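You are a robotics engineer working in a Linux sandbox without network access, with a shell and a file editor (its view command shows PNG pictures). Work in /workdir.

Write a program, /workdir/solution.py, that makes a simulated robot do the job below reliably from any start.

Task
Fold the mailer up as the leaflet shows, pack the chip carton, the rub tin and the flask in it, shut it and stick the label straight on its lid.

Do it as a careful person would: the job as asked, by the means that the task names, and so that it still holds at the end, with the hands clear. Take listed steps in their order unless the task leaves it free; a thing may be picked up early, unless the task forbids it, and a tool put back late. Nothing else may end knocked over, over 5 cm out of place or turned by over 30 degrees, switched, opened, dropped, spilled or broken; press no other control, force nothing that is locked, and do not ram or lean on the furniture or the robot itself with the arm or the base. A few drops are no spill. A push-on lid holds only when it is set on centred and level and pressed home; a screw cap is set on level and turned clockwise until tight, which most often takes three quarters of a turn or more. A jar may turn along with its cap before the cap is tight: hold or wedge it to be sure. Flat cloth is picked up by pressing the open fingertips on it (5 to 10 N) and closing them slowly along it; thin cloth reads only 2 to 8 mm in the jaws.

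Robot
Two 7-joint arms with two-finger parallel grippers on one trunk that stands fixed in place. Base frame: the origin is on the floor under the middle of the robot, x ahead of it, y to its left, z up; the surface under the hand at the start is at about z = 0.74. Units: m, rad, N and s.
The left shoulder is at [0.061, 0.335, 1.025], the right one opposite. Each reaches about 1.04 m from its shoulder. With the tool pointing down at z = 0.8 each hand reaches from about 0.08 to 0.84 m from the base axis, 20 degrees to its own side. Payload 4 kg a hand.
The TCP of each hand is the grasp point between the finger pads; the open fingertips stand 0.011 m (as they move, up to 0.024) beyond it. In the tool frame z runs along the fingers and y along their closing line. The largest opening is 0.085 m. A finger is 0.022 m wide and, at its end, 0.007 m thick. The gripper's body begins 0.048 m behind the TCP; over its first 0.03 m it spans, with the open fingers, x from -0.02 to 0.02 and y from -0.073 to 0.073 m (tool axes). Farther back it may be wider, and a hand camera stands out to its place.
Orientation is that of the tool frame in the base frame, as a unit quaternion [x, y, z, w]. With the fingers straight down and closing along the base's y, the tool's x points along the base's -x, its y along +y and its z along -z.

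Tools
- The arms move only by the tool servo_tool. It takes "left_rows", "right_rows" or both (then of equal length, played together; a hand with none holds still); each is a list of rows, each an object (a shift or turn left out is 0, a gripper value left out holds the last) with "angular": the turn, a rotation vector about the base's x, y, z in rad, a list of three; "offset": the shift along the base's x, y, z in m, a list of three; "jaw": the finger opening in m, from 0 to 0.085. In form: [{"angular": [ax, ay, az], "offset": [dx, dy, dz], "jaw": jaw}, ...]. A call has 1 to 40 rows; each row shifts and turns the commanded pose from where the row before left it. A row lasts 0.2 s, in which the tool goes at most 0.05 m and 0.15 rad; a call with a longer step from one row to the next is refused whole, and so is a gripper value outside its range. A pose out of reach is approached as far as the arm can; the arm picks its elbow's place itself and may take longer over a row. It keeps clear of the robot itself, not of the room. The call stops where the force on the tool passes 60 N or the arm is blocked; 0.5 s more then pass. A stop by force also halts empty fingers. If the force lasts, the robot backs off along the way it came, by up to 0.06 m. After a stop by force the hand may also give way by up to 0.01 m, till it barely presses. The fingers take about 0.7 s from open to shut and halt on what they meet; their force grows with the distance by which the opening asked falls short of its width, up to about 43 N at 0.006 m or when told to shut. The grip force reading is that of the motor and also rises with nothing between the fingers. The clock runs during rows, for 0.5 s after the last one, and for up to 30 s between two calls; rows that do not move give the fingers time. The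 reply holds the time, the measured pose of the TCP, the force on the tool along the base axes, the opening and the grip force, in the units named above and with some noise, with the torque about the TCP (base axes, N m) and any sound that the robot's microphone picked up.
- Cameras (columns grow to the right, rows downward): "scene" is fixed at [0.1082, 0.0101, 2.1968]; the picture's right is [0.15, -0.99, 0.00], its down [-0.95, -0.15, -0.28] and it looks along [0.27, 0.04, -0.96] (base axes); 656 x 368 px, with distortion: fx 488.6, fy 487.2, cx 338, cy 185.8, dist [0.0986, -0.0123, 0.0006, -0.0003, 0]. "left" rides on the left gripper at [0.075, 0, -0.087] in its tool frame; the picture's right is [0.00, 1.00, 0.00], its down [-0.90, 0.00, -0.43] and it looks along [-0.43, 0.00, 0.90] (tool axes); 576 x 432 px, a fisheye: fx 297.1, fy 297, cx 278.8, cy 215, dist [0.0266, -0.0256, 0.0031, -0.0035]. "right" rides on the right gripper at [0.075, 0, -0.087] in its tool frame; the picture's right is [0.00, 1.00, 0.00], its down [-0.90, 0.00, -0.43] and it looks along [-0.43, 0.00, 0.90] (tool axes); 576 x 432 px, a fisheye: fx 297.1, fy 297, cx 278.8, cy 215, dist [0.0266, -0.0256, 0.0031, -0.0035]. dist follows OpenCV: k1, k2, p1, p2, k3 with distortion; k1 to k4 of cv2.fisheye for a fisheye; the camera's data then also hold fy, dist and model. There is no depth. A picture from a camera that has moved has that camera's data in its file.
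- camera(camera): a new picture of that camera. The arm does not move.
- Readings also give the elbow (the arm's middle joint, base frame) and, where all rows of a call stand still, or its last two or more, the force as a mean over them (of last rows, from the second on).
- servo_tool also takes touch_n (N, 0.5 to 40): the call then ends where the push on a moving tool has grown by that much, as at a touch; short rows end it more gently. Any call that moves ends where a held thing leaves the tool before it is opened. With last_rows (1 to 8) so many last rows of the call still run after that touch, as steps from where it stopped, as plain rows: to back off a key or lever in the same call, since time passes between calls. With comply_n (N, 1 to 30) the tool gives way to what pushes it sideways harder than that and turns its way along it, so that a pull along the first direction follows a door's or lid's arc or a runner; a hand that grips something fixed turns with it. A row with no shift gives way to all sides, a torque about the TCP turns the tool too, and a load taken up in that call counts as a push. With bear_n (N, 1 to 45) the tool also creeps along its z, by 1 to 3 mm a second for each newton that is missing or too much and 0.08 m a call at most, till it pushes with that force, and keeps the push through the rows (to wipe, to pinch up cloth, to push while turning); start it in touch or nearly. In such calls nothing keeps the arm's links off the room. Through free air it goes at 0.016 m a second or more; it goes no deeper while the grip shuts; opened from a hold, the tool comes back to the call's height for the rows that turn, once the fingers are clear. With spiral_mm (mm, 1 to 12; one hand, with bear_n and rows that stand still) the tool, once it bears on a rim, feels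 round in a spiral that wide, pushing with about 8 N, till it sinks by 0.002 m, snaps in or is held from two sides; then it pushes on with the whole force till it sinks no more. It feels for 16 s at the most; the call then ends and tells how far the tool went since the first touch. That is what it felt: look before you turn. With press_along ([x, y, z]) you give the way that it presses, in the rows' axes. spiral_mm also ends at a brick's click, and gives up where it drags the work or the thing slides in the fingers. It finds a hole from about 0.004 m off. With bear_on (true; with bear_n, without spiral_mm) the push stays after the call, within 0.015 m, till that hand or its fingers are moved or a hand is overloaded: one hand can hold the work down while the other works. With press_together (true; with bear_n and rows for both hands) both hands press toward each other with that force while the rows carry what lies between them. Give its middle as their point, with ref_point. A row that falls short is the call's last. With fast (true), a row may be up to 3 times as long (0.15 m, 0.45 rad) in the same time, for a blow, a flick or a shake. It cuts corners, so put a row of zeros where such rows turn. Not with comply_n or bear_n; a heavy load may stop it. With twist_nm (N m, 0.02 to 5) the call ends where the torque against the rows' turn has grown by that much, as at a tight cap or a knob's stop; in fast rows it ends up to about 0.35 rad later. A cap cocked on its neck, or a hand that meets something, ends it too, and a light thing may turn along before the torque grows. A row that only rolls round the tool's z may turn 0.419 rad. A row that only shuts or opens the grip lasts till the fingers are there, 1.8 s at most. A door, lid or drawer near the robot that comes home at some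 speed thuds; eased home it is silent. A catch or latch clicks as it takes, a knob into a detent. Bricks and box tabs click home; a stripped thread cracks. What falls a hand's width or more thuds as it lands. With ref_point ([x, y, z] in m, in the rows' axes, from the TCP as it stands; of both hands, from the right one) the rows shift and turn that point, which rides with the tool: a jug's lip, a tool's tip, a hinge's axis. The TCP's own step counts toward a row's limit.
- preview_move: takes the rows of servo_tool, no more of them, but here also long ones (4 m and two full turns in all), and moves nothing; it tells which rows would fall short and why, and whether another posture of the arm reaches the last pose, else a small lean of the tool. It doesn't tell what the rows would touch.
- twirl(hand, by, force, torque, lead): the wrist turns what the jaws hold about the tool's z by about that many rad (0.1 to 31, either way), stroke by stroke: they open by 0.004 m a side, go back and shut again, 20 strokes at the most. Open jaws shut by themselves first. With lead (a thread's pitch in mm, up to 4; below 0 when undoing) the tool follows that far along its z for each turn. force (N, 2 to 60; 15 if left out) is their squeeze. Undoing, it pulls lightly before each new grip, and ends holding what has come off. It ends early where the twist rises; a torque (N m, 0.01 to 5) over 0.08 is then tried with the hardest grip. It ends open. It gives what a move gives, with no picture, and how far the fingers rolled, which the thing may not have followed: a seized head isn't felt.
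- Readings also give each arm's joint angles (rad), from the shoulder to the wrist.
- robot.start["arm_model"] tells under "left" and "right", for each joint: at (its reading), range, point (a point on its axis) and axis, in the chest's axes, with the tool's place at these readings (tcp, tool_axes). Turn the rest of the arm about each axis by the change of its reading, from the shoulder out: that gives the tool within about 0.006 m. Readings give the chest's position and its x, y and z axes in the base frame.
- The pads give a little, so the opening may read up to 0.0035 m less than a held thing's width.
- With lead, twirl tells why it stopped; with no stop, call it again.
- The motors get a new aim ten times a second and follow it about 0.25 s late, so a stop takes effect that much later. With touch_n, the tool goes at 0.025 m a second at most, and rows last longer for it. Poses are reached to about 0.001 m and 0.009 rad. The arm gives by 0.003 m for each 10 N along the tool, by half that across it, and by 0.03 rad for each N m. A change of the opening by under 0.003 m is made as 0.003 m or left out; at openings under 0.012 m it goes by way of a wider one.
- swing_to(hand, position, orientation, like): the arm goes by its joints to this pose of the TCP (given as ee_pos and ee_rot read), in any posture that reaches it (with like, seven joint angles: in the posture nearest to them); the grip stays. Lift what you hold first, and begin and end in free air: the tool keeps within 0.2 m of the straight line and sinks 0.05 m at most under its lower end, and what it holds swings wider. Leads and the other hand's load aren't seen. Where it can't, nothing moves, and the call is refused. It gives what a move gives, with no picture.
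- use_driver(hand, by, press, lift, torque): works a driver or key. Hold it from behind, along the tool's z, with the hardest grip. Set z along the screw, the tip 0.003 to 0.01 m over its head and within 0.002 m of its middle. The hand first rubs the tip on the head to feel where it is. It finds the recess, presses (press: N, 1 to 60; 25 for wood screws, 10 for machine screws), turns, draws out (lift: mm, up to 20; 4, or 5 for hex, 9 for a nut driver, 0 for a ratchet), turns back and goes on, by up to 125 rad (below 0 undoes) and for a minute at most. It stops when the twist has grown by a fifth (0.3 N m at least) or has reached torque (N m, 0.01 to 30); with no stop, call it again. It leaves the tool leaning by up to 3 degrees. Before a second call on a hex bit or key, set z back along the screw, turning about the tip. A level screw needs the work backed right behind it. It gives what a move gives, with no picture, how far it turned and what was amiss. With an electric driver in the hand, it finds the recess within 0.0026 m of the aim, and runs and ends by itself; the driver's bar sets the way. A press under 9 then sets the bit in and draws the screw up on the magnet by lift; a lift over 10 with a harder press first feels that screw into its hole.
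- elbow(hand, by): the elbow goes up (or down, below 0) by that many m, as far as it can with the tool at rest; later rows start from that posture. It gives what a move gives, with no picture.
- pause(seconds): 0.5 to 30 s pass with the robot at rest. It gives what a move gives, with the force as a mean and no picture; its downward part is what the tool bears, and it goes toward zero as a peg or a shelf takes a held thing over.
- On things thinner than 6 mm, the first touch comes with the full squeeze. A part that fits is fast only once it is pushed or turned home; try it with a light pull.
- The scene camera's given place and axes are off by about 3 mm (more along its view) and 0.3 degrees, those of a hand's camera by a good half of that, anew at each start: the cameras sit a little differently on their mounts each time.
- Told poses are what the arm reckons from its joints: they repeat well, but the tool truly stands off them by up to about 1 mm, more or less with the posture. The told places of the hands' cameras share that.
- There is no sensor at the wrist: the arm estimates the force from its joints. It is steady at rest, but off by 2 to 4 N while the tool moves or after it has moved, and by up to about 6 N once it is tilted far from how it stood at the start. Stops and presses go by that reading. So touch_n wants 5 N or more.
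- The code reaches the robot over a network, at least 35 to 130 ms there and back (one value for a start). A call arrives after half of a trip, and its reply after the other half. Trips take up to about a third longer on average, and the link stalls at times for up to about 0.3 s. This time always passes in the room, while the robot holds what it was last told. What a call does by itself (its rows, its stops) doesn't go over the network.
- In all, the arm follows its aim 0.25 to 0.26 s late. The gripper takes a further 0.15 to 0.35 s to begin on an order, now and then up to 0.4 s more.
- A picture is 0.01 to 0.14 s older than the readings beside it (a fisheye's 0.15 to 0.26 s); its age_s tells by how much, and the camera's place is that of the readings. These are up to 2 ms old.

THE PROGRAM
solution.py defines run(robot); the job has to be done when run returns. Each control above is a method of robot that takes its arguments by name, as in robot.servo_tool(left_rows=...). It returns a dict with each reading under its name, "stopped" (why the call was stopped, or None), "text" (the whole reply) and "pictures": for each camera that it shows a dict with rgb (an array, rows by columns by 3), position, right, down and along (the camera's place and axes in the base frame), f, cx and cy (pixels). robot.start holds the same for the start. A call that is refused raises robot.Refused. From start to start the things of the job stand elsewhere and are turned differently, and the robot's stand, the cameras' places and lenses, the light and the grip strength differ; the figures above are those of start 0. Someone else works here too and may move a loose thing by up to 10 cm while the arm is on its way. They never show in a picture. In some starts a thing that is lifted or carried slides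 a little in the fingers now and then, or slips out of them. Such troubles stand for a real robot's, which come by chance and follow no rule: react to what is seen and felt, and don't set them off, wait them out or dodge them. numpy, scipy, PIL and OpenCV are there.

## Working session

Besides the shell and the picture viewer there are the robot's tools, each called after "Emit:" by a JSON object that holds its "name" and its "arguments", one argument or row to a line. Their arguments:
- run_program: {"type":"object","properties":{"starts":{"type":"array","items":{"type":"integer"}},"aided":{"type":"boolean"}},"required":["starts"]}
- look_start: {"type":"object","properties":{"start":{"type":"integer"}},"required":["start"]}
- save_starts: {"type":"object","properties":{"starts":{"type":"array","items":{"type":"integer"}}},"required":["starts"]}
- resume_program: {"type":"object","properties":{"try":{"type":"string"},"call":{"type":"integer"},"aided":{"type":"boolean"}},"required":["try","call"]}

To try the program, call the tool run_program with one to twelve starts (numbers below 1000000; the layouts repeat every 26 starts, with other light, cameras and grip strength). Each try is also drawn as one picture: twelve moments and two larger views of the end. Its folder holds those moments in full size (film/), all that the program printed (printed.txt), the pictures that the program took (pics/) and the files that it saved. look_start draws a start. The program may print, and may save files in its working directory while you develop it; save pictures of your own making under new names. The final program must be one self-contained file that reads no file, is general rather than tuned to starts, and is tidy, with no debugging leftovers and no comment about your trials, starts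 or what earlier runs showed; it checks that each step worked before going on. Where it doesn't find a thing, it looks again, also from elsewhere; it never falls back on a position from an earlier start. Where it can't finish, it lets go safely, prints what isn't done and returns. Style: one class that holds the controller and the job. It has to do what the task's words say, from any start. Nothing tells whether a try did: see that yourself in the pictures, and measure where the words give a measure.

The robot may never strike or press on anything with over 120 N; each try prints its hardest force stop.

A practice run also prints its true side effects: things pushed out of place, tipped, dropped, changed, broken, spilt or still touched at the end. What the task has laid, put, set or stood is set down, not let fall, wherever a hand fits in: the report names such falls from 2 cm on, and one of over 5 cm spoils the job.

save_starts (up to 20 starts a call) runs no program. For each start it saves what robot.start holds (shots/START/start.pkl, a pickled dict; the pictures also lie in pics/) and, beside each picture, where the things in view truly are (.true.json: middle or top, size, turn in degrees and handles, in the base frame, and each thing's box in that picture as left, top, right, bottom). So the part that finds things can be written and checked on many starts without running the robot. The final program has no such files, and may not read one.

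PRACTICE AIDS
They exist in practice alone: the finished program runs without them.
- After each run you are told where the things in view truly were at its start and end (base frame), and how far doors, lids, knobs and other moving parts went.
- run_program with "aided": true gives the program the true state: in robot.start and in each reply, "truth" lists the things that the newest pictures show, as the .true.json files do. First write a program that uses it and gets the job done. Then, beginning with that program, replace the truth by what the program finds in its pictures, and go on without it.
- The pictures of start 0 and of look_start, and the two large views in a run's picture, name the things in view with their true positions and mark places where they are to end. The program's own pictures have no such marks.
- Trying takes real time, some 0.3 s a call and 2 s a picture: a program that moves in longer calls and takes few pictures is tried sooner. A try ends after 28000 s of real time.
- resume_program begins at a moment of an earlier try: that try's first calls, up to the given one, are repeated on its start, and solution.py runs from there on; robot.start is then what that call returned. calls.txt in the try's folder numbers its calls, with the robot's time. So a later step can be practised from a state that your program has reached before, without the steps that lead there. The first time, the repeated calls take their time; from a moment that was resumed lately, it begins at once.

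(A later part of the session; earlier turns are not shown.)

```bash
cd /workdir/dev; cat src/2_motion.py
```

```text
class MailerPacker:
    """The controller and the job."""

    def __init__(self, robot):
        self.robot = robot
        self.now = robot.start
        self.sounds = ""
        self.frame = np.zeros(3)
        self.aim = {hand: self.measured(hand) for hand in SIDES}
        self.jaw = {hand: self.now[hand + "_opening"] for hand in SIDES}
        self.task = dict.fromkeys(SIDES)  # what each hand presses or holds
        self.mounts = {hand: np.zeros(6) for hand in SIDES}
        self.mount_information = np.diag(np.tile([0.002] * 3 + [0.0035] * 3, 2) ** -2.0)
        self.table_colour = {hand: np.full(3, 190.0) for hand in SIDES}
        self.front = self.left = self.back = None
        self.box = self.label = None
        self.goods = {}
        self.packed = []
        self.bends = dict.fromkeys(HINGES, 0.0)
        self.loose = set()  # hinges whose bend has to be measured

    # The arms' state, in the working frame unless the base frame is named

    def measured(self, hand):
        """The TCP's position and axes in the base frame."""
        return np.array(self.now[hand + "_ee_pos"]), Rotation.from_quat(self.now[hand + "_ee_rot"]).as_matrix()

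    def to_base(self, pose):
        """The TCP's position and axes in the base frame for a hand pose."""
        tip, axes, jaw = pose
        return put(self.frame, tip - axes[:, 2] * tip_length(jaw)), turn(Z, self.frame[2]) @ axes

    def from_base(self, position, axes, jaw):
        return local(self.frame, position + axes[:, 2] * tip_length(jaw)), turn(Z, -self.frame[2]) @ axes, jaw

    def here(self, hand):
        return self.from_base(*self.aim[hand], self.jaw[hand])

    def tip(self, hand):
        return self.from_base(*self.measured(hand), min(self.now[hand + "_opening"], OPEN))[0]

    def force(self, hand):
        return turn(Z, -self.frame[2]) @ self.now[hand + "_contact_force"]

    def arm(self, hand):
        """Balls round a hand and its forearm, in the base frame."""
        position, axes = self.measured(hand)
        centres, radii = hull((position + axes[:, 2] * tip_length(self.jaw[hand]), axes, self.jaw[hand]))
        forearm = np.linspace(position - WRIST * axes[:, 2], self.now[hand + "_elbow"], 6)
        return np.vstack([centres, forearm]), np.r_[radii, [0.055] * 6]

    def kinematics(self, hand, angles):
        """The TCP's position and axes, the Jacobian and the joints' points, in the base frame."""
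        model = self.robot.start["arm_model"][hand]
        rotation, shift = np.eye(3), np.array(self.now["chest position"])
        points, axes = [], []
        for zero, point, axis, angle in zip(model["at"], model["point"], model["axis"], angles):
            points.append(rotation @ point + shift)
            axes.append(rotation @ axis)
            rotation = rotation @ turn(unit(axis), np.degrees(angle - zero))
            shift = points[-1] - rotation @ point
        position = rotation @ model["tcp"] + shift
        jacobian = np.hstack([np.cross(axes, position - np.array(points)), axes]).T
        return position, rotation @ np.transpose(model["tool_axes"]), jacobian, points

    def strain(self, hand, path, angles=None):
        """How far following a path would take the arm toward its limits; near zero if it is easy."""
        angles = np.array(self.now[hand + "_joint angles"] if angles is None else angles)
        excess, swivels, bent = np.zeros(7), [], []
        for goal, goal_axes in map(self.to_base, path):
            for _ in range(12):
                position, axes, jacobian, points = self.kinematics(hand, angles)
                error = np.r_[goal - position, rotvec(goal_axes @ axes.T)]
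                if abs(error).max() < 0.004:
                    break
                step = jacobian.T @ np.linalg.solve(jacobian @ jacobian.T + 1e-4 * np.eye(6), error)
                angles = angles + step / max(1, abs(step).max() / 0.25)
            along, elbow = unit(points[5] - shoulder(hand)), points[3] - shoulder(hand)
            up = unit(Z - along * along[2])
            swivels.append(np.degrees(np.arctan2(SIDES[hand] * elbow @ np.cross(along, up), elbow @ up)))
            excess = np.maximum(excess, abs(angles) - JOINT_LIMITS + JOINT_MARGINS)
            bent.append(angles[3])
        return excess.sum() + max(0, 0.3 - min(bent)) + max(0, -22 - min(swivels), max(swivels) - 68) / 60

    # Moving

    def note(self, reply):
        self.now = reply
        self.sounds += " ".join(re.findall("heard:.*", reply["text"]))

    def pause(self, seconds):
        self.note(self.robot.pause(seconds=seconds))

    def sync(self, hand):
        """Takes the aim to be where the hand is."""
        self.aim[hand] = self.measured(hand)[0], self.aim[hand][1]

    def waypoints(self, hand, path, speed, spin):
        """A path cut into steps of one row each, as TCP positions, axes and openings in the base frame."""
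        points = [(*self.aim[hand], self.jaw[hand])]
        for pose in path:
            (start, axes, jaw), (goal, goal_axes) = points[-1], self.to_base(pose)
            twist = rotvec(goal_axes @ axes.T)
            rows = int(max(np.linalg.norm(goal - start) / speed, np.linalg.norm(twist) / spin) / 0.2 - 1e-6) + 1
            points += [(start + t * (goal - start), Rotation.from_rotvec(t * twist).as_matrix() @ axes,
                        jaw + t * (pose[2] - jaw)) for t in np.arange(1, rows + 1) / rows]
        return points[1:]

    def move(self, paths, speed=0.22, spin=0.7, touch=None):
        """Takes hands along paths. Returns whether a touch ended it; any other stop is an error."""
        queues = {hand: self.waypoints(hand, path, speed, spin) for hand, path in paths.items()}
        length = max(map(len, queues.values()))
        queues = {hand: queue + queue[-1:] * (length - len(queue)) for hand, queue in queues.items()}
        done = 0
        while done < length:
            call = {"touch_n": touch} if touch else {}
            for hand, queue in queues.items():
                rows = call[hand + "_rows"] = []
                for position, axes, jaw in queue[done:done + 40]:
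                    offset, twist = position - self.aim[hand][0], rotvec(axes @ self.aim[hand][1].T)
                    offset /= max(1, np.linalg.norm(offset) / 0.049)
                    twist /= max(1, np.linalg.norm(twist) / 0.149)
                    rows.append({"offset": offset.tolist(), "angular": twist.tolist(), "jaw": min(max(jaw, 0), OPEN)})
                    self.aim[hand] = (self.aim[hand][0] + offset,
                                      Rotation.from_rotvec(twist).as_matrix() @ self.aim[hand][1])
                    self.jaw[hand] = rows[-1]["jaw"]
            self.note(self.robot.servo_tool(**call))
            stop = self.now["stopped"] or ("a pose is out of reach" if "out of reach" in self.now["text"] else "")
            if not stop:
                done += 40
                continue
            for hand in SIDES:
                self.aim[hand] = self.measured(hand)
            if "as much as was asked" in stop:
                return True
            if "left the tool" not in stop or any(self.task[hand] in CARRIED for hand in paths):
                raise RuntimeError(stop)
            done += int(re.search(r"row (\d+)", stop).group(1))
            done = min(done, length - 1)
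        return False

    def run(self, hand, path, speed=0.22, **options):
        return self.move({hand: path}, speed, **options)

    def shift(self, hand, by, speed=0.22, **options):
        tip, axes, jaw = self.here(hand)
        return self.run(hand, [(tip + by, axes, jaw)], speed, **options)

    def grip(self, hand, jaw):
        self.note(self.robot.servo_tool(**{hand + "_rows": [{"jaw": jaw}]}))
        self.jaw[hand] = jaw

    def swing(self, hand, pose, angles):
        position, axes = self.to_base(pose)
        self.note(self.robot.swing_to(hand=hand, position=position.tolist(), like=angles.tolist(),
                                      orientation=Rotation.from_matrix(axes).as_quat().tolist()))
        self.aim[hand] = self.measured(hand) if self.now["stopped"] else (position, axes)

    def obstacles(self, hand):
        """Balls round all that a hand has to keep clear of."""
        groups = [self.arm(HANDS[-SIDES[hand]])]
        if self.box is not None:
            groups.append((np.vstack(folded(FILLINGS, self.box, self.bends)), 0.005))
        if self.label is not None:
            top = filling(FEEDER_OUTLINE, 0.02)
            groups.append((put(self.label, np.vstack([top + z * Z for z in (0.03, FEEDER_HEIGHT - 0.012)])), 0.015))
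        if self.back is not None:
            wall = [(self.back + 0.04 + 0.2 * z, y, TABLE_Z + z)
                    for y in np.arange(-0.45, 0.7, 0.04) for z in np.arange(0, 0.3, 0.04)]
            groups.append((np.array(wall), 0.035))
        return (local(self.frame, np.vstack([centres for centres, _ in groups])),
                np.concatenate([np.broadcast_to(radii, len(centres)) for centres, radii in groups]))

    @staticmethod
    def crowding(path, obstacles):
        """How close a hand on a path comes to the obstacles; zero if it stays well clear."""
        total, last = 0, path[0][0]
        for tip, axes, jaw in path:
            for point in np.linspace(last, tip, int(np.linalg.norm(tip - last) / 0.03) + 2)[1:]:
                centres, radii = hull((point, axes, jaw))
                gap = (cdist(centres, obstacles[0]) - radii[:, None] - obstacles[1]).min()
                total += 0.1 * max(0, 1 - gap / 0.02) ** 2
            last = tip
        return total

    def routes(self, hand, start, goal, top):
        """Ways up, across and down, with the wrist rolling either way, and how long each is."""
        across = np.cross(start[1][:, 2], goal[1][:, 2]) + 1e-9
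        tilt = np.degrees(np.arctan2(np.linalg.norm(across), start[1][:, 2] @ goal[1][:, 2]))
        left_over = (turn(unit(across), tilt) @ start[1]).T @ goal[1]
        short = np.degrees(np.arctan2(left_over[1, 0], left_over[0, 0]))
        rolls = [short] + [short - 360 * np.sign(short)] * int(abs(short) > 40)
        higher = [] if self.task[hand] in GOODS else [z for z in (0.14, 0.2, 0.28) if z > top + 0.02]
        for height in [top] + higher:
            first, last = (np.r_[pose[0][:2], max(pose[0][2], height)] for pose in (start, goal))
            detours = [0 * Y] + [turn(Z, -self.frame[2]) @ d for d in (-0.09 * X, -0.1 * SIDES[hand] * Y)]
            for detour in detours:
                length = np.linalg.norm(last - first) + 2 * np.linalg.norm(detour)
                for roll in rolls:
                    steps = int(max(np.hypot(roll, tilt) / 16, length / 0.088)) + 1
                    path = [(first + t * (last - first) + sin(180 * t) * detour,
                             turn(unit(across), t * tilt) @ start[1] @ turn(Z, t * roll), goal[2] if t else start[2])
                            for t in np.linspace(0, 1, steps + 1)]
                    yield [start] + path + [goal], 0.1 * (length + 2 * height) + abs(roll) / 20000

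    def best_route(self, hand, start, goal, top, then, angles=None):
        """The clearest and easiest route, and its strain together with the path that is to follow."""
        obstacles = self.obstacles(hand)
        ranked = sorted(((length + self.crowding(path, obstacles), path)
                         for path, length in self.routes(hand, start, goal, top)), key=lambda entry: entry[0])
        least, best = np.inf, None
        for cost, path in ranked[:8]:
            if cost >= least or cost > ranked[0][0] + 0.3:
                break
            strain = self.strain(hand, path + then, angles)
            if cost + strain < least:
                least, best = cost + strain, (path[1:], strain)
        return best

    def travel(self, hand, goal, top=0.1, then=()):
        """Goes to a pose through free air, in a posture that also suits the path to follow."""
        then = list(then)[::2]
        path, strain = self.best_route(hand, self.here(hand), goal, top, then)
        if strain > 0.05 and self.task[hand] is None:
            spot = local(self.frame, vec(0.42, -0.36 * SIDES[hand], TABLE_Z + 0.3))
            least, choice = strain - 0.04, None
            for swivel in (25, 40, 10, 55, -5):
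                for roll in (0, 60, -60):
                    rest = spot, turn(Z, roll) @ tool(-Z, goal[1][:, 0] + 0.001 * X), self.jaw[hand]
                    angles = posture(hand, *self.to_base(rest), swivel)
                    if least > 0.005 and (abs(angles) < JOINT_LIMITS - 0.1).all():
                        trial = self.best_route(hand, rest, goal, top, then, angles)[1]
                        if trial < least:
                            least, choice = trial - 0.01, (rest, angles)
            if choice:
                self.rise(hand, spot)
                self.swing(hand, *choice)
                path, _ = self.best_route(hand, self.here(hand), goal, top, then)
        self.run(hand, path, 0.12 if self.task[hand] else 0.22)
        if np.linalg.norm(self.measured(hand)[0] - self.aim[hand][0]) > 0.003:
            self.sync(hand)

    def rise(self, hand, spot):
        """Goes up toward a spot as far as the arm's present posture allows."""
        tip, axes, jaw = self.here(hand)
        goals = [(point, rolled, jaw) for point in (spot, np.r_[tip[:2], spot[2]])
                 for rolled in (tool(-Z, axes[:, 0] + 0.001 * X), axes)]
        routes = [self.best_route(hand, (tip, axes, jaw), goal, 0.14, []) for goal in goals]
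        self.run(hand, min(routes, key=lambda route: max(route[1], 0.05))[0])

    def bear(self, hand, wanted, zero):
        """Steps the aim until the force on the tool is the wanted one."""
        for _ in range(2):
            lack = wanted - (self.force(hand) - zero)
            if abs(lack).max() < 2.5:
                break
            self.shift(hand, -np.clip(lack * [0.0005, 0.0006, 0.00055], -0.012, 0.012), 0.06)

    def let_go(self, hand):
        """Ends whatever a hand presses or holds, and draws it back."""
        task, self.task[hand] = self.task[hand], None
        if task == "press":
            _, axes, jaw = self.here(hand)
            self.run(hand, [(self.tip(hand) + rise * Z, axes, jaw) for rise in (0.002, 0.05)])
            self.sync(hand)
        elif task is not None:
            self.grip(hand, min(OPEN, self.now[hand + "_opening"] + (0.014 if task in GOODS else 0.027)))
            self.shift(hand, -0.06 * self.here(hand)[1][:, 2])
```

```bash
cd /workdir/dev; cat src/3_sight.py src/4_look.py
```

```text
    # Seeing

    def view(self, hand):
        """A picture from a hand's camera, its colours relative to the table's and the robot masked out."""
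        self.pause(0.5)
        picture = self.robot.camera(camera=hand)["pictures"][hand]
        view = {key: np.array(picture[key]) for key in ("f", "fy", "cx", "cy", "dist", "position")}
        view.update(hand=hand, axes=np.column_stack([picture["right"], picture["down"], picture["along"]]))
        view = remount(view, self.mounts[hand])
        rgb = picture["rgb"].astype(np.float32) + 4
        rows, columns = np.indices(rgb.shape[:2])
        across, down = (columns - view["cx"]) / view["f"], (rows - view["cy"]) / view["f"]
        valid = down < 0.05
        if self.now[hand + "_opening"] > 0.07:
            valid = (down < 0.11) | ((abs(across) < 3.2 * self.now[hand + "_opening"]) & (down < 0.53))
        valid = (valid & (np.hypot(across, down) < 0.96)).astype(np.uint8)
        for centre, radius in zip(*self.arm(HANDS[-SIDES[hand]])):
            ray = centre - view["position"]
            if unit(ray) @ view["axes"][:, 2] > 0.2:
                size = 1.3 * view["f"] * radius / np.linalg.norm(ray)
                cv2.circle(valid, project(view, centre).astype(int).tolist(), int(size) + 2, 0, -1)
        view["valid"] = valid > 0
        pixels = project(view, grid((0.4, -0.5), (0.72, 0.5), 0.012)).reshape(-1, 2)
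        colours = sample(rgb, pixels)[sample(valid, pixels) > 0.99]
        colours = colours[colours[:, 0] < 1.3 * colours[:, 1]]
        if len(colours) > 150:
            self.table_colour[hand] = np.median(colours[colours[:, 1] > 0.6 * np.percentile(colours[:, 1], 80)], 0)
        view["rgb"] = rgb / self.table_colour[hand]
        view["light"], view["redness"], _ = tints(cv2.GaussianBlur(view["rgb"], (0, 0), 0.8))
        return view

    @staticmethod
    def mosaic(views, cells):
        """The colours at the cells of a map, mostly from the nearest view, and which cells were seen."""
        colours, weights = 0, 0
        for view in views:
            pixels = project(view, cells)
            weight = (sample(view["valid"], pixels) > 0.99) / np.linalg.norm(cells - view["position"], axis=-1) ** 10
            colours, weights = colours + weight[..., None] * sample(view["rgb"], pixels), weights + weight
        return (colours + 1e-9) / (weights[..., None] + 1e-9), weights > 0

    @staticmethod
    def edges(view, rims, image, inside, outside, reach):
        """Pairs the rim points on a model's silhouette with the nearest edges of the image.

        Returns the points' indices, the edges' pixels and normals, and how many points were tried.
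        """
        low, high, ahead = project(view, np.hstack(rims))
        normal = (ahead - low)[:, ::-1] * [1, -1]
        normal /= np.linalg.norm(normal, axis=1, keepdims=True) + 1e-9
        mask, middle = silhouette(view, rims), (low + high) / 2
        sense = np.round(sample(mask, middle - 4 * normal) - sample(mask, middle + 4 * normal))
        normal *= sense[:, None]
        face = (((high - low) * normal).sum(1) > 0).astype(int)
        pixel = np.where(face[:, None], high, low)
        tried = np.flatnonzero((sense != 0) & (sample(mask, pixel + 1.5 * normal) < 0.5)
                               & (sample(view["valid"], pixel + 4 * normal) > 0.99)
                               & (sample(view["valid"], pixel - 4 * normal) > 0.99))
        steps = np.arange(-reach, reach + 0.1, 0.5)
        line = pixel[tried, None] + steps[:, None] * normal[tried, None]
        out = normal[tried, None]
        drop = sample(image, line - 1.2 * out) - sample(image, line + 1.2 * out)
        proper = (sample(inside, line - 3 * out) > 0.5) & (sample(outside, line + 3 * out) > 0.5)
        best = np.argmax(drop * proper * (1 - 0.3 * abs(steps) / reach), 1)
        peak = drop[np.arange(len(best)), best]
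        found = proper[np.arange(len(best)), best] & (peak > 0.06) & (abs(steps[best]) < reach)
        weight = np.maximum(drop - 0.6 * peak[:, None], 0) * (abs(steps - steps[best, None]) < 2.6)
        offset = (weight @ steps) / (weight.sum(1) + 1e-9)
        kept = tried[found]
        return (face[kept], kept), pixel[kept] + offset[found, None] * normal[kept], normal[kept], len(tried)

    def align(self, views, images, model, guess, spread, calibrate=False):
        """Fits the values of a model, which gives rims, to the edges in views.

        Returns the values, their uncertainty and the share of the silhouette that lies on edges.
        With calibrate, the cameras' mounting errors are fitted too, and kept.
        """
        n = len(guess)
        first = np.r_[guess, np.zeros(12 * calibrate)]
        prior = np.diag(1 / np.r_[spread, np.ones(12 * calibrate)] ** 2)
        if calibrate:
            prior[n:, n:] = self.mount_information
        nudges = np.diag(np.r_[spread, np.full(12 * calibrate, 0.002)] * 0.01)

        def cameras(values):
            errors = dict(zip(SIDES, values[n:].reshape(2, -1)))
            return [remount(view, errors[view["hand"]]) for view in views] if calibrate else views

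        def misses(values, pairs):
            points = np.hstack(model(values[:n]))
            return np.concatenate([((project(view, points[index]) - pixel) * normal).sum(1)
                                   for view, (index, pixel, normal, _) in zip(cameras(values), pairs)])

        values = first.copy()
        for reach in (10, 7, 5, 4, 4):
            rims = model(values[:n])
            pairs = [self.edges(view, rims, *image, reach) for view, image in zip(cameras(values), images)]
            miss = misses(values, pairs)
            slopes = np.array([(misses(values + d, pairs) - miss) / d.sum() for d in nudges]).T
            step = np.zeros(len(values))
            for _ in range(6):
                weighted = slopes.T * 0.5 / (1 + ((miss + slopes @ step) / (0.25 * reach)) ** 2) ** 2
                information = weighted @ slopes + prior
                step = -np.linalg.solve(information, weighted @ miss + prior @ (values - first))
            values += step
        covariance = np.linalg.inv(information)
        share = np.sum(abs(miss + slopes @ step) < 1.5) / max(sum(pair[3] for pair in pairs), 30)
        if calibrate and share > 0.6:
            self.mount_information = np.linalg.inv(covariance[n:, n:])
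            for hand, error in zip(SIDES, values[n:].reshape(2, -1)):
                self.mounts[hand] += error
            views[:] = cameras(values)
        return values[:n], np.sqrt(np.diag(covariance))[:n], share

    def fit_mailer(self, views, place, known, loose, calibrate=False):
        """Finds the mailer near a place and the known bends; loose says by how much each named bend may be off.

        Returns its place, its bends and the share of its outline that the views bear out.
        """
        def bends(values):
            return {**known, **dict(zip(loose, values[3:]))}

        def model(values):
            return folded(RIMS, values[:3], bends(values))

        def mismatch(values):
            rims = model(values)
            gain = sum(v[silhouette(view, rims)].sum() for view, v in zip(views, votes))
            return -gain + 25 * np.abs((values - guess) / spread).sum()

        votes = [view["valid"] * ((view["redness"] > 0.35) - 1.0 * (view["redness"] < 0.2) * (view["light"] > 0.3))
                 for view in views]
        guess = np.r_[place, [known[name] for name in loose]]
        spread = np.r_[0.02, 0.02, 8, list(loose.values())]
        values, least = guess, mismatch(guess)
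        for scale in (2, 1, 0.5, 0.25, 0.12):
            for _ in range(8):
                before = least
                for step in np.diag(spread * scale):
                    for trial in (values + step, values - step):
                        if (cost := mismatch(trial)) < least:
                            values, least = trial, cost
                            break
                if least == before:
                    break
        images = [(view["rgb"][..., 0] - view["rgb"][..., 1], view["redness"] > 0.35,
                   (view["redness"] < 0.25) & (view["light"] > 0.3)) for view in views]
        values, doubt, share = self.align(views, images, model, values, np.minimum(spread, 10), calibrate)
        sure = max(doubt[:2]) < 0.0015 and doubt[2] < 0.8
        return vec(*values[:2], wrap(values[2])), bends(values), share * sure

    def find_blank(self, views):
        cells = grid((0.05, -0.55), (1.0, 0.55), 0.006)
        redness = tints(self.mosaic(views, cells)[0])[1]
        scores, yaws = match(cells, redness > 0.35, list(OUTLINES.values()), 0.03, range(-180, 180, 5))
        best = np.unravel_index(scores.argmax(), scores.shape)
        place, _, share = self.fit_mailer(views, vec(*cells[best][:2], yaws[best]), self.bends, {}, calibrate=True)
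        if share > 0.6:
            self.box = place

    def find_table(self, views):
        """The table's front and left edges, and how far back it is free of the leaflet."""
        def steps(cells, axis):
            colours, seen = self.mosaic(views, cells)
            rise = cv2.Sobel(np.log(colours[..., 1] + 0.05), cv2.CV_64F, axis, 1 - axis)
            bare = cv2.erode((seen & (tints(colours)[1] < 0.2)).astype(np.uint8), np.ones((5, 5)))
            return (abs(rise) > 0.3) * bare, bare

        def edge(cells, axis, outward):
            stepped, bare = steps(cells, axis)
            share = stepped.sum(1 - axis) / np.maximum(bare.sum(1 - axis), 40)
            places = np.take(cells[..., axis], 0, 1 - axis)[share >= min(0.55, share.max())]
            return outward * (np.min(outward * places) + 0.002)

        self.front = edge(grid((0.12, -0.5), (0.48, 0.5), 0.004), 0, -1)
        self.left = edge(grid((self.front + 0.02, 0.4), (self.front + 0.45, 0.8), 0.004), 1, 1)
        cells = grid((self.front + 0.42, -0.4), (self.front + 0.62, 0.4), 0.004)
        lines = cv2.HoughLinesP(steps(cells, 0)[0], 1, np.pi / 180, 45, minLineLength=55, maxLineGap=3)
        self.back = cells[-1 if lines is None else lines[:, 0, 1::2].min(), 0, 0]

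    def find_goods(self, views, names):
        """Notes the places of those of the named goods that the views show, and returns their names."""
        rims = folded(RIMS, self.box, self.bends)
        views = [dict(view, valid=view["valid"] & ~silhouette(view, rims)) for view in views]
        cells = grid((self.front - 0.05, -0.1), (self.back + 0.03, self.left + 0.05), 0.0025, GOODS_HEIGHT - 0.004)
        colours, seen = self.mosaic(views, cells)
        light, redness, yellowness = tints(cv2.GaussianBlur(colours, (0, 0), 0.7))
        cream = ramp(redness + yellowness, 0.035, 0.075) * ramp(light, 0.45, 0.65) * ramp(redness, 0.4, 0.2)
        dark = np.maximum(ramp(light, 0.65, 0.5), ramp(yellowness, 0.25, 0.45))
        dark *= ramp(redness, 0.65, 0.45) * ramp(redness + yellowness, -0.12, -0.04)
        red = ramp(redness, 0.15, 0.4).astype(np.float32)
        ringed = cv2.morphologyEx(red, cv2.MORPH_CLOSE, cv2.getStructuringElement(cv2.MORPH_ELLIPSE, (19, 19)))
        ringed *= ramp(cv2.blur(ringed - red, (15, 15)), 0.05, 0.2)
        looks = {"chip carton": (cream, GOODS["chip carton"]), "rub tin": (dark, GOODS["rub tin"]),
                 "flask": (ringed, (0.078, GOODS["flask"][1]))}
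        on_table = (cells[..., 0] > self.front) & (cells[..., 0] < self.back - 0.015) & (cells[..., 1] < self.left)
        found = []
        for name in names:
            evidence, size = looks[name]
            scores, yaws = match(cells, evidence * seen, [rectangle(size)], 0.014, range(0, 180, 3))
            best = np.unravel_index((scores * on_table).argmax(), scores.shape)
            place = vec(*cells[best][:2], yaws[best])
            if scores[best] > 0.55 and seen[paint(cells, [put(place, rectangle(GOODS[name]))])].mean() > 0.88:
                self.goods[name] = place
                found.append(name)
        return found

    def find_label(self, views):
        """Notes the place of the label on its feeder, its Y pointing away from the end that overhangs."""
        cells = grid((self.front - 0.08, -0.7), (self.back + 0.03, 0.05), 0.003, FEEDER_HEIGHT)
        colours, seen = self.mosaic(views, cells)
        light, redness, yellowness = tints(colours)
        slate = seen * ramp(light, 0.65, 0.5) * ramp(redness + yellowness, -0.08, -0.2)
        paper = seen * ramp(light, 0.6, 0.8)
        back = FEEDER_BEHIND_LABEL + FEEDER[1] / 2
        frame = [rectangle((FEEDER[0], back - 0.05), (0, (back + 0.05) / 2))]
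        frame += [rectangle((0.012, 0.074), (s * 0.053, 0.013)) for s in HANDS]
        yaws = range(-180, 180, 4)
        scores, turned = match(cells, slate, frame, 0.006, yaws)
        scores += 0.5 * match(cells, paper, [rectangle((0.085, 0.085))], 0.006, [0])[0]
        best = np.unravel_index(scores.argmax(), scores.shape)
        images = [(view["rgb"][..., 1], view["light"] > 0.7, view["light"] < 0.6) for view in views]
        sheet = rim(rectangle(LABEL, height=FEEDER_HEIGHT), 0.003, 0)
        sheet = sheet[:, sheet[0, :, 1] > -0.022]
        place, _, share = self.align(views, images, lambda values: [put(values, sheet)],
                                     vec(*cells[best][:2], turned[best]), vec(0.01, 0.01, 8))
        if scores[best] > 0.6 and share > 0.5:
            self.label = place
        return scores[best] > 0.6 and share > 0.5

    # Looking round

    def aloft(self, x, y, height, axes, jaw=OPEN):
        """A hand pose that is given by the base frame's x, y and axes."""
        return local(self.frame, vec(x, y, TABLE_Z + height)), turn(Z, -self.frame[2]) @ axes, jaw

    def post(self, hand, near=False):
        """Takes a hand to where it sees the mailer: near it, or aside and out of the other's way."""
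        s = SIDES[hand]
        x = np.clip(self.box[0] - 0.02, 0.38, 0.56)
        axes = turn(Z, SQUARE) @ (lean(turn(Z, 35 * s) @ -Y, 6 * s) if near else lean(s * X, 12 * s))
        pose = self.aloft(x, self.box[1] - s * (0.14 if near else 0.29), 0.2, axes)
        tip, now, jaw = self.here(hand)
        if np.linalg.norm(tip - pose[0]) > 0.025 or abs(now - pose[1]).max() > 0.1 or jaw < OPEN:
            self.travel(hand, pose, 0.14)

    def survey(self):
        """Looks the whole table over with both hands."""
        for hand, y in (("right", -0.4), ("left", 0.42)):
            self.unwind(hand, self.aloft(0.5, y, 0.31, lean(np.sign(y) * Y)))
        views = []
        for x in (0.52, 0.42, 0.6):
            for stations in ((("left", 0.48, Y), ("right", -0.1, Y)), (("right", -0.4, -Y), ("left", 0.17, -Y))):
                for hand, y, camera in stations:
                    self.travel(hand, self.aloft(x, y, 0.31, lean(camera)), 0.25)
                views += [self.view(hand) for hand in SIDES]
            self.find_table(views)
            if self.box is None:
                self.find_blank(views)
            if self.box is not None:
                self.find_goods(views, GOODS)
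                self.find_label(views)
            if self.label is not None and len(self.goods) == len(GOODS):
                break
        if self.box is None:
            raise RuntimeError("the blank isn't to be seen")

    def unwind(self, hand, pose):
        """Swings an arm into an easy posture at a pose."""
        for swivel in (20, 0, 40):
            try:
                return self.swing(hand, pose, posture(hand, *self.to_base(pose), swivel))
            except self.robot.Refused:
                continue
        return self.travel(hand, pose, 0.25)

    def look(self, hand, expected=()):
        """Measures the mailer's place and bends; expected gives the bends that have just been made."""
        expected, other = dict(expected), HANDS[-SIDES[hand]]
        self.loose |= set(expected)
        spreads = {name: 16 if name in expected else 4 for name in HINGES if name in self.loose}
        before, views, fits = dict(self.bends), [], []
        self.bends.update(expected)
        for near, far in ((hand, other), (other, hand)):
            free = [h for h in (far, near) if self.task[h] is None]
            for h in free:
                self.post(h, h == near)
            views += [self.view(h) for h in free]
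            for bends in [{**before, **expected}] + [before] * bool(expected):
                fits.append(self.fit_mailer(views, self.box, bends, spreads, calibrate=not self.loose))
                if fits[-1][2] > 0.85:
                    break
            place, bends, share = max(fits, key=lambda fit: fit[2])
            if share > 0.6:
                self.box, self.bends, self.frame = place, bends, place
                return views
        self.bends = before
        raise RuntimeError("the mailer doesn't look as it should")

    def watch(self, *hands):
        """Checks from where the hands are that nobody has moved the mailer since it was measured."""
        place, _, share = self.fit_mailer([self.view(hand) for hand in hands], self.box, self.bends, {})
        if share > 0.5 and (np.linalg.norm((place - self.box)[:2]) > 0.012 or abs(wrap(place[2] - self.box[2])) > 4):
            self.box = place
            raise RuntimeError("the mailer has been moved")

    def search(self, hand, spots, find):
        """Looks down from one spot after another until find is satisfied."""
        for x, y, camera in spots:
            self.travel(hand, self.aloft(x, y, 0.27, lean(camera)), 0.2)
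            if find([self.view(hand)]):
                return True
        return False
```

```bash
cd /workdir/dev; cat src/5_table.py src/8_job.py
```

```text
    # Making room

    def feeder_edge(self):
        """How far to the left the label feeder reaches."""
        return -0.3 if self.label is None else put(self.label, FEEDER_OUTLINE)[:, 1].max()

    def station(self, room, least=-0.02):
        """Where the mailer is folded, with so much room between its middle and the feeder."""
        return vec(min(max(0.45, self.front + 0.07), self.back - 0.32), max(least, self.feeder_edge() + room), SQUARE)

    def table_map(self):
        return grid((self.front - 0.3, -0.75), (self.back + 0.25, self.left + 0.2), 0.005)

    def footprint(self, name):
        return put(self.goods[name], rectangle(GOODS[name]))

    def blank_course(self, goal):
        """Places by which the flat blank slides to a goal, clear of the feeder and the leaflet."""
        cells = self.table_map()
        fixed = cells[..., 0] > self.back
        if self.label is not None:
            fixed |= paint(cells, [put(self.label, FEEDER_OUTLINE)])
        maps = np.dstack([distance(cells, mask) for mask in
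                          [fixed] + [paint(cells, [self.footprint(name)]) for name in self.goods]] + [fixed])
        points = np.vstack([r[0, ::2] for r in RIMS.values()])
        pivot = 0.055 * Y  # the middle of the circle that the blank turns in
        start, end = (put(place, pivot)[:2] for place in (self.box, goal))
        short = wrap(goal[2] - self.box[2])
        vias = [start, end, (start + end) / 2] + [vec(self.back - x, y) for x in (0.25, 0.285, 0.32)
                                                  for y in np.arange(-0.15, 0.26, 0.04)]
        least, best = np.inf, None
        for via in vias:
            for twist in [short] + [short - 360 * np.sign(short)] * int(abs(short) > 120):
                for early, late in ((0, 1), (0.5, 0.5), (0.25, 0.75)):
                    knots = np.array([np.r_[at, self.box[2] + share * twist]
                                      for at, share in ((start, 0), (via, early), (via, late), (end, 1))])
                    marks = np.r_[0, np.cumsum(np.linalg.norm(np.diff(knots, axis=0) * [1, 1, 0.004], axis=1) + 1e-6)]
                    course = np.column_stack([np.interp(span(0, marks[-1], 0.016), marks, k) for k in knots.T])
                    course[:, :2] -= pivot[1] * np.column_stack([-sin(course[:, 2]), cos(course[:, 2])])
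                    swept = np.vstack([put(place, points) for place in course[1:]])
                    rows, columns = np.round((swept[:, :2] - cells[0, 0, :2]) / 0.005).astype(int).T
                    gaps = maps[rows.clip(0, len(maps) - 1), columns.clip(0, maps.shape[1] - 1)].min(0)
                    cost = (marks[-1] + 100 * max(0, 0.018 - gaps[0]) + 0.3 * np.sum(gaps[1:-1] < 0.025)
                            + 20 * max(0, self.front + 0.065 - course[1:, 0].min()))
                    if cost < least:
                        least, best = cost, course
        return best

    def cage(self, hand, place, corner):
        """The pose of shut fingers that stand on the table in a corner between an ear and a side wall."""
        ahead = put(place, corner * vec(0.162, 0.073, 0)) + WRIST * Z - shoulder(hand)
        tilt = np.degrees(np.arcsin(max(0, np.linalg.norm(ahead) - 0.69) / WRIST))
        axes = turn(unit(np.cross(ahead, Z)), tilt) @ lean(-SIDES[hand] * Y)
        shape = FINGERS @ axes.T
        lowest = shape[:, 2].min()
        shape = shape[shape[:, 2] < lowest + CARD] @ turn(Z, place[2]) * corner
        tip = put(place, corner * (vec(0.1493, 0.0603, 0) + 0.0012 - shape.min(0)))
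        return self.aloft(*tip[:2], np.interp(tip[0] - self.front, [0, 0.03], [0.0003, -0.0005]) - lowest, axes, 0.0)

    def cageable(self, place, corner):
        """Whether the left hand can stand in that corner and the right one opposite."""
        tips = {hand: put(place, -s * corner * vec(0.162, 0.073, 0)) for hand, s in SIDES.items()}
        reaches = [np.linalg.norm(tip + WRIST * Z - shoulder(hand)) for hand, tip in tips.items()]
        return (unit(tips["left"] - tips["right"])[1] > cos(64) and 0.29 < min(reaches) and max(reaches) < 0.8
                and min(tip[0] for tip in tips.values()) > self.front - 0.025)

    def slide_blank(self):
        """Slides the flat blank toward its station between two fingertips, as far as one hold allows."""
        goal = self.station(0.29)
        course = self.blank_course(goal)
        if self.clear_way(course, goal):
            self.look("left")
            course = self.blank_course(goal)
        corners = [vec(u, v, 0) for u in (-1, 1) for v in (-1, 1)]
        runs = [np.cumprod([self.cageable(place, corner) for place in course]).sum() for corner in corners]
        if max(runs) < 2:
            raise RuntimeError("the blank lies out of the hands' reach")
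        course, corner = course[:max(runs)], corners[np.argmax(runs)]
        paths = {hand: [self.cage(hand, place, -s * corner) for place in course] for hand, s in SIDES.items()}
        wide = {hand: (path[0][0] - 0.005 * SIDES[hand] * corner, *path[0][1:]) for hand, path in paths.items()}
        for hand, (tip, axes, jaw) in wide.items():
            self.travel(hand, (tip + 0.06 * Z, axes, jaw), 0.1, paths[hand])
        self.watch(*SIDES)
        self.move({hand: [(tip + 0.008 * Z, axes, jaw)] for hand, (tip, axes, jaw) in wide.items()}, 0.1)
        self.move({hand: [wide[hand], paths[hand][0]] for hand in SIDES}, 0.03)
        self.move(paths, 0.125)
        self.box = vec(*course[-1][:2], wrap(course[-1][2]))
        self.move({hand: [(path[-1][0] + 0.06 * Z, *path[-1][1:])] for hand, path in paths.items()}, 0.1)

    def blank_ready(self):
        off = self.box - self.station(0.29)
        return abs(off[0]) < 0.012 and -0.012 < off[1] < 0.03 and abs(wrap(off[2])) < 4

    def clear_way(self, course, goal):
        """Moves the goods that lie where the blank is to pass or to be folded. Returns whether any did."""
        cells = self.table_map()
        swept = paint(cells, [put(place, outline) for place in course for outline in OUTLINES.values()])
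        folding = paint(cells, [put(goal, outline) for outline in OUTLINES.values()])
        needed = (distance(cells, swept) < 0.012) | (distance(cells, folding) < 0.04)
        blocking = [name for name in self.goods if needed[paint(cells, [self.footprint(name)])].any()]
        for name in sorted(blocking, key=lambda name: -self.goods[name][1]):
            self.post("right")
            self.achieve(f"move the {name} aside", lambda: self.set_aside(name, needed),
                         lambda: not needed[paint(cells, [self.footprint(name)])].any())
        return bool(blocking)

    # Handling the goods

    def grasp(self, name):
        """Tool axes for taking one of the goods, leaning if it lies far off."""
        centre = put(self.goods[name], np.zeros(3))
        along = turn(Z, self.goods[name][2]) @ X
        along *= np.sign(along @ vec(0.36, 1, 0))
        leans = sorted(((pitch, roll) for pitch in range(-40, 41, 5) for roll in range(-12, 13, 4)),
                       key=lambda angles: abs(angles[0]) + 3 * abs(angles[1]))
        for pitch, roll in leans:
            axes = turn(along, roll) @ turn(np.cross(Z, along), pitch) @ lean(along)
            if np.linalg.norm(centre + 0.06 * Z - (WRIST + 0.012) * axes[:, 2] - shoulder("left")) < 0.715:
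                return axes
        raise RuntimeError(f"the {name} lies out of reach")

    def locate(self, name):
        """Looks for one of the goods from above."""
        x, y = self.goods.get(name, (0.55, 0.35))[:2]
        spots = [(np.clip(x - 0.03, 0.36, 0.6), y + 0.02, unit(vec(-1, 1.5, 0))), (0.5, 0.45, Y), (0.58, 0.25, -X),
                 (0.4, 0.3, Y), (0.55, 0.2, -Y)]
        if not self.search("left", spots, lambda views: name in self.find_goods(views, list({name, *self.goods}))):
            raise RuntimeError(f"the {name} isn't to be seen")

    def pick(self, name, then=()):
        """Takes one of the goods and lifts it just over the others."""
        width = GOODS[name][1]
        for _ in range(4):
            place, axes = self.goods[name], self.grasp(name)
            height = 0.003 + 0.012 * abs(axes[2, 0]) + 0.04 * abs(axes[2, 1])
            tip, axes, _ = self.aloft(*place[:2], height, axes)
            self.travel("left", (tip - 0.05 * axes[:, 2], axes, OPEN), 0.08, [(tip, axes, OPEN)] * 2 + list(then))
            if not self.find_goods([self.view("left")], [name]):
                self.locate(name)
            elif np.linalg.norm((self.goods[name] - place)[:2]) < 0.012 and abs(sin(self.goods[name][2] - place[2])) < 0.14:
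                break
        else:
            raise RuntimeError(f"the {name} doesn't stay in view")
        tip = self.aloft(*self.goods[name][:2], height, axes)[0]
        self.run("left", [(tip - 0.02 * axes[:, 2], axes, width + 0.024)], 0.1)
        if self.run("left", [(tip, axes, width + 0.024)], touch=10):
            raise RuntimeError(f"the fingers met something beside the {name}")
        self.grip("left", width - 0.008)
        self.task["left"] = name
        self.check_grip(name)
        self.shift("left", 0.022 * Z, 0.06)
        return height

    def check_grip(self, name):
        if not -0.006 < self.now["left_opening"] - GOODS[name][1] < 0.006:
            raise RuntimeError(f"the {name} isn't in the fingers")

    def set_aside(self, name, needed):
        """Puts one of the goods on the nearest bare spot within easy reach."""
        self.locate(name)
        cells = self.table_map()
        x, y = cells[..., 0], cells[..., 1]
        off_table = (x < self.front) | (x > self.back - 0.03) | (y > self.left)
        taken = paint(cells, [self.footprint(other) for other in self.goods if other != name]
                      + [put(self.box, outline) for outline in OUTLINES.values()])
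        spare = np.minimum.reduce([distance(cells, needed) - 0.064, distance(cells, taken) - 0.084,
                                   distance(cells, off_table) - 0.058])
        reach = np.linalg.norm(cells[..., :2] - shoulder("left")[:2], axis=-1)
        cost = np.linalg.norm(cells[..., :2] - self.goods[name][:2], axis=-1) + 30 * np.maximum(0, -spare)
        cost[(reach < 0.29) | (reach > 0.67) | (y < self.box[1])] = np.inf
        spot = cells[np.unravel_index(cost.argmin(), cost.shape)]
        self.pick(name, [self.aloft(*spot[:2], 0.025, self.grasp(name))])
        tip, axes, jaw = self.here("left")
        self.run("left", [(np.r_[local(self.frame, spot)[:2], tip[2]], axes, jaw)], 0.1)
        self.check_grip(name)
        self.goods[name] = vec(*spot[:2], self.goods[name][2])
        self.shift("left", -0.014 * Z, 0.06)
        self.shift("left", -0.014 * Z, 0.02, touch=6)
        self.let_go("left")
        self.grip("left", OPEN)
        if not self.find_goods([self.view("left")], [name]):
            self.locate(name)

    def pack(self, name):
        """Lays one of the goods in the mailer, on those that are in it."""
        self.look("left")
        self.locate(name)
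        if self.grasp(name)[2, 2] > -cos(3):
            cells = self.table_map()
            self.set_aside(name, distance(cells, paint(cells, [put(self.box, OUTLINES["base"])])) < 0.1)
        axes, jaw, level = lean(-Y), GOODS[name][1] - 0.008, GOODS_HEIGHT * len(self.packed)
        way_in = [(vec(u, v, 0.088), turn(Z, roll) @ axes, jaw)
                  for u, v, roll in ((-0.19, -0.035, -25), (-0.1, -0.035, 0), (0, -0.03, 0), (0, -0.005, 0))]
        beside = vec(-0.19, -0.035, 0.025), turn(Z, -25) @ axes, jaw
        height = self.pick(name, [beside, beside] + way_in)
        self.travel("left", beside, 0.025, way_in)
        self.check_grip(name)
        self.watch("right")
        rest = CARD + level + height
        self.run("left", way_in + [(vec(0, -0.005, rest + 0.009), axes, jaw)], 0.12)
        touched = self.shift("left", -0.018 * Z, 0.02, touch=6)
        self.check_grip(name)
        if not touched or self.tip("left")[2] > rest + 0.012:
            raise RuntimeError(f"the {name} doesn't come to rest in the mailer")
        self.task["left"] = None
        self.packed.append(name)
        del self.goods[name]
        self.grip("left", jaw + 0.02)
        self.run("left", [(tip + 0.012 * Z, rolled, jaw + 0.02) for tip, rolled, _ in way_in[::-1]])

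    # The job

    def recover(self):
        """Frees both hands after a step has gone wrong, setting down whatever is still carried."""
        for hand in SIDES:
            try:
                if self.task[hand] in GOODS and self.now[hand + "_opening"] > GOODS[self.task[hand]][1] - 0.006:
                    self.shift(hand, -(self.tip(hand)[2] + 0.002) * Z, touch=6)
                if self.task[hand] != "label":
                    if self.task[hand] is None and self.tip(hand)[2] < 0.19:
                        self.task[hand] = "nothing"
                    self.let_go(hand)
            except (RuntimeError, self.robot.Refused) as trouble:
                print(f"The {hand} hand couldn't draw back: {trouble}")

    def achieve(self, what, action, done, eye=None, expected=(), tries=3):
        """Repeats an action until its check holds; eye names the hand that measures the mailer afterwards."""
        for _ in range(tries):
            if done():
                return
            try:
                action()
            except (RuntimeError, self.robot.Refused) as trouble:
                print(f"Trying to {what}: {trouble}")
                self.recover()
            if eye:
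                self.look(eye, expected)
        if not done():
            raise RuntimeError(f"couldn't {what}")

    def bend(self, what, action, eye, expected, least):
        """Folds until the first of the expected bends is at least so large."""
        hinge = next(iter(expected))
        self.achieve(what, action, lambda: self.bends[hinge] >= least, eye, expected)

    def lay_out(self):
        self.survey()
        self.look("left")
        self.achieve("slide the blank square", self.slide_blank, self.blank_ready, "left", tries=7)
        if self.clear_way([self.box], self.box):
            self.look("left")

    def raise_walls(self):
        eye = HANDS[self.front_side()]
        self.bend("crease the front wall", self.crease_front, eye, {"front wall": 42}, 20)
        self.bend("crease the back wall", self.crease_back, "left", {"back wall": 58, "left back ear": 0, "lid": 0}, 35)
        self.bend("stand the back wall up", self.stand_back, "left", {"back wall": 86}, 78)
        self.bend("stand the front wall up", self.stand_front, eye, {"front wall": 90}, 78)

    def close_side(self, s):
        hand = HANDS[s]
        ears = {f"{hand} front ear": 92, f"{hand} back ear": 92}
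        rolled = {f"{hand} outer wall": 90, f"{hand} wall top": 82, f"{hand} inner wall": 98}
        self.achieve(f"fold the {hand} ears in", lambda: self.fold_ears(s),
                     lambda: min(self.bends[name] for name in ears) > 55, hand, ears)
        self.sounds = ""
        self.achieve(f"roll the {hand} side over", lambda: self.roll_side(s),
                     lambda: "click" in self.sounds and self.bends[f"{hand} outer wall"] > 80, hand, rolled)
        self.bends.update({**rolled, **dict.fromkeys(ears, 90), "front wall": 90, "back wall": 90})
        self.loose -= {*rolled, *ears, "front wall", "back wall"}

    def bring(self, place):
        """Draws the folded mailer to a place and lets go of it."""
        def draw():
            self.carry("left", place)
            self.let_go("left")

        self.achieve("move the mailer", draw, lambda: self.task["left"] is None
                     and np.linalg.norm((place - self.box)[:2]) < 0.025 and abs(wrap(self.box[2] - SQUARE)) < 6, "left")

    def pack_goods(self):
        self.bring(vec(0.48, max(-0.03, self.feeder_edge() + 0.23), SQUARE))
        for name in GOODS:
            self.achieve(f"pack the {name}", lambda: self.pack(name), lambda: name in self.packed, tries=5)

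    def close_lid(self):
        self.look("left")
        self.bring(vec(0.53, max(0.1, self.feeder_edge() + 0.3), SQUARE))
        for s, hand in HANDS.items():
            self.bend(f"fold the {hand} wing in", lambda: self.fold_wing(s), hand, {f"{hand} wing": 100}, 70)
        self.bend("fold the tuck", self.fold_tuck, "left", {"tuck": 49}, 35)
        self.bend("shut the lid", self.shut, "left", {"lid": 90, "tuck": 89}, 85)

    def steps(self):
        return [("lay the blank out", self.lay_out), ("raise the front and back walls", self.raise_walls),
                ("close the left side", lambda: self.close_side(-1)), ("close the right side", lambda: self.close_side(1)),
                ("pack the goods", self.pack_goods), ("shut the lid", self.close_lid)]

    def work(self):
        steps = self.steps()
        try:
            while steps:
                steps[0][1]()
                steps.pop(0)
        except (RuntimeError, self.robot.Refused) as trouble:
            print(f"Stopped: {trouble}. Not done: {', '.join(what for what, _ in steps)}.")
            self.recover()


def run(robot):
    MailerPacker(robot).work()
```

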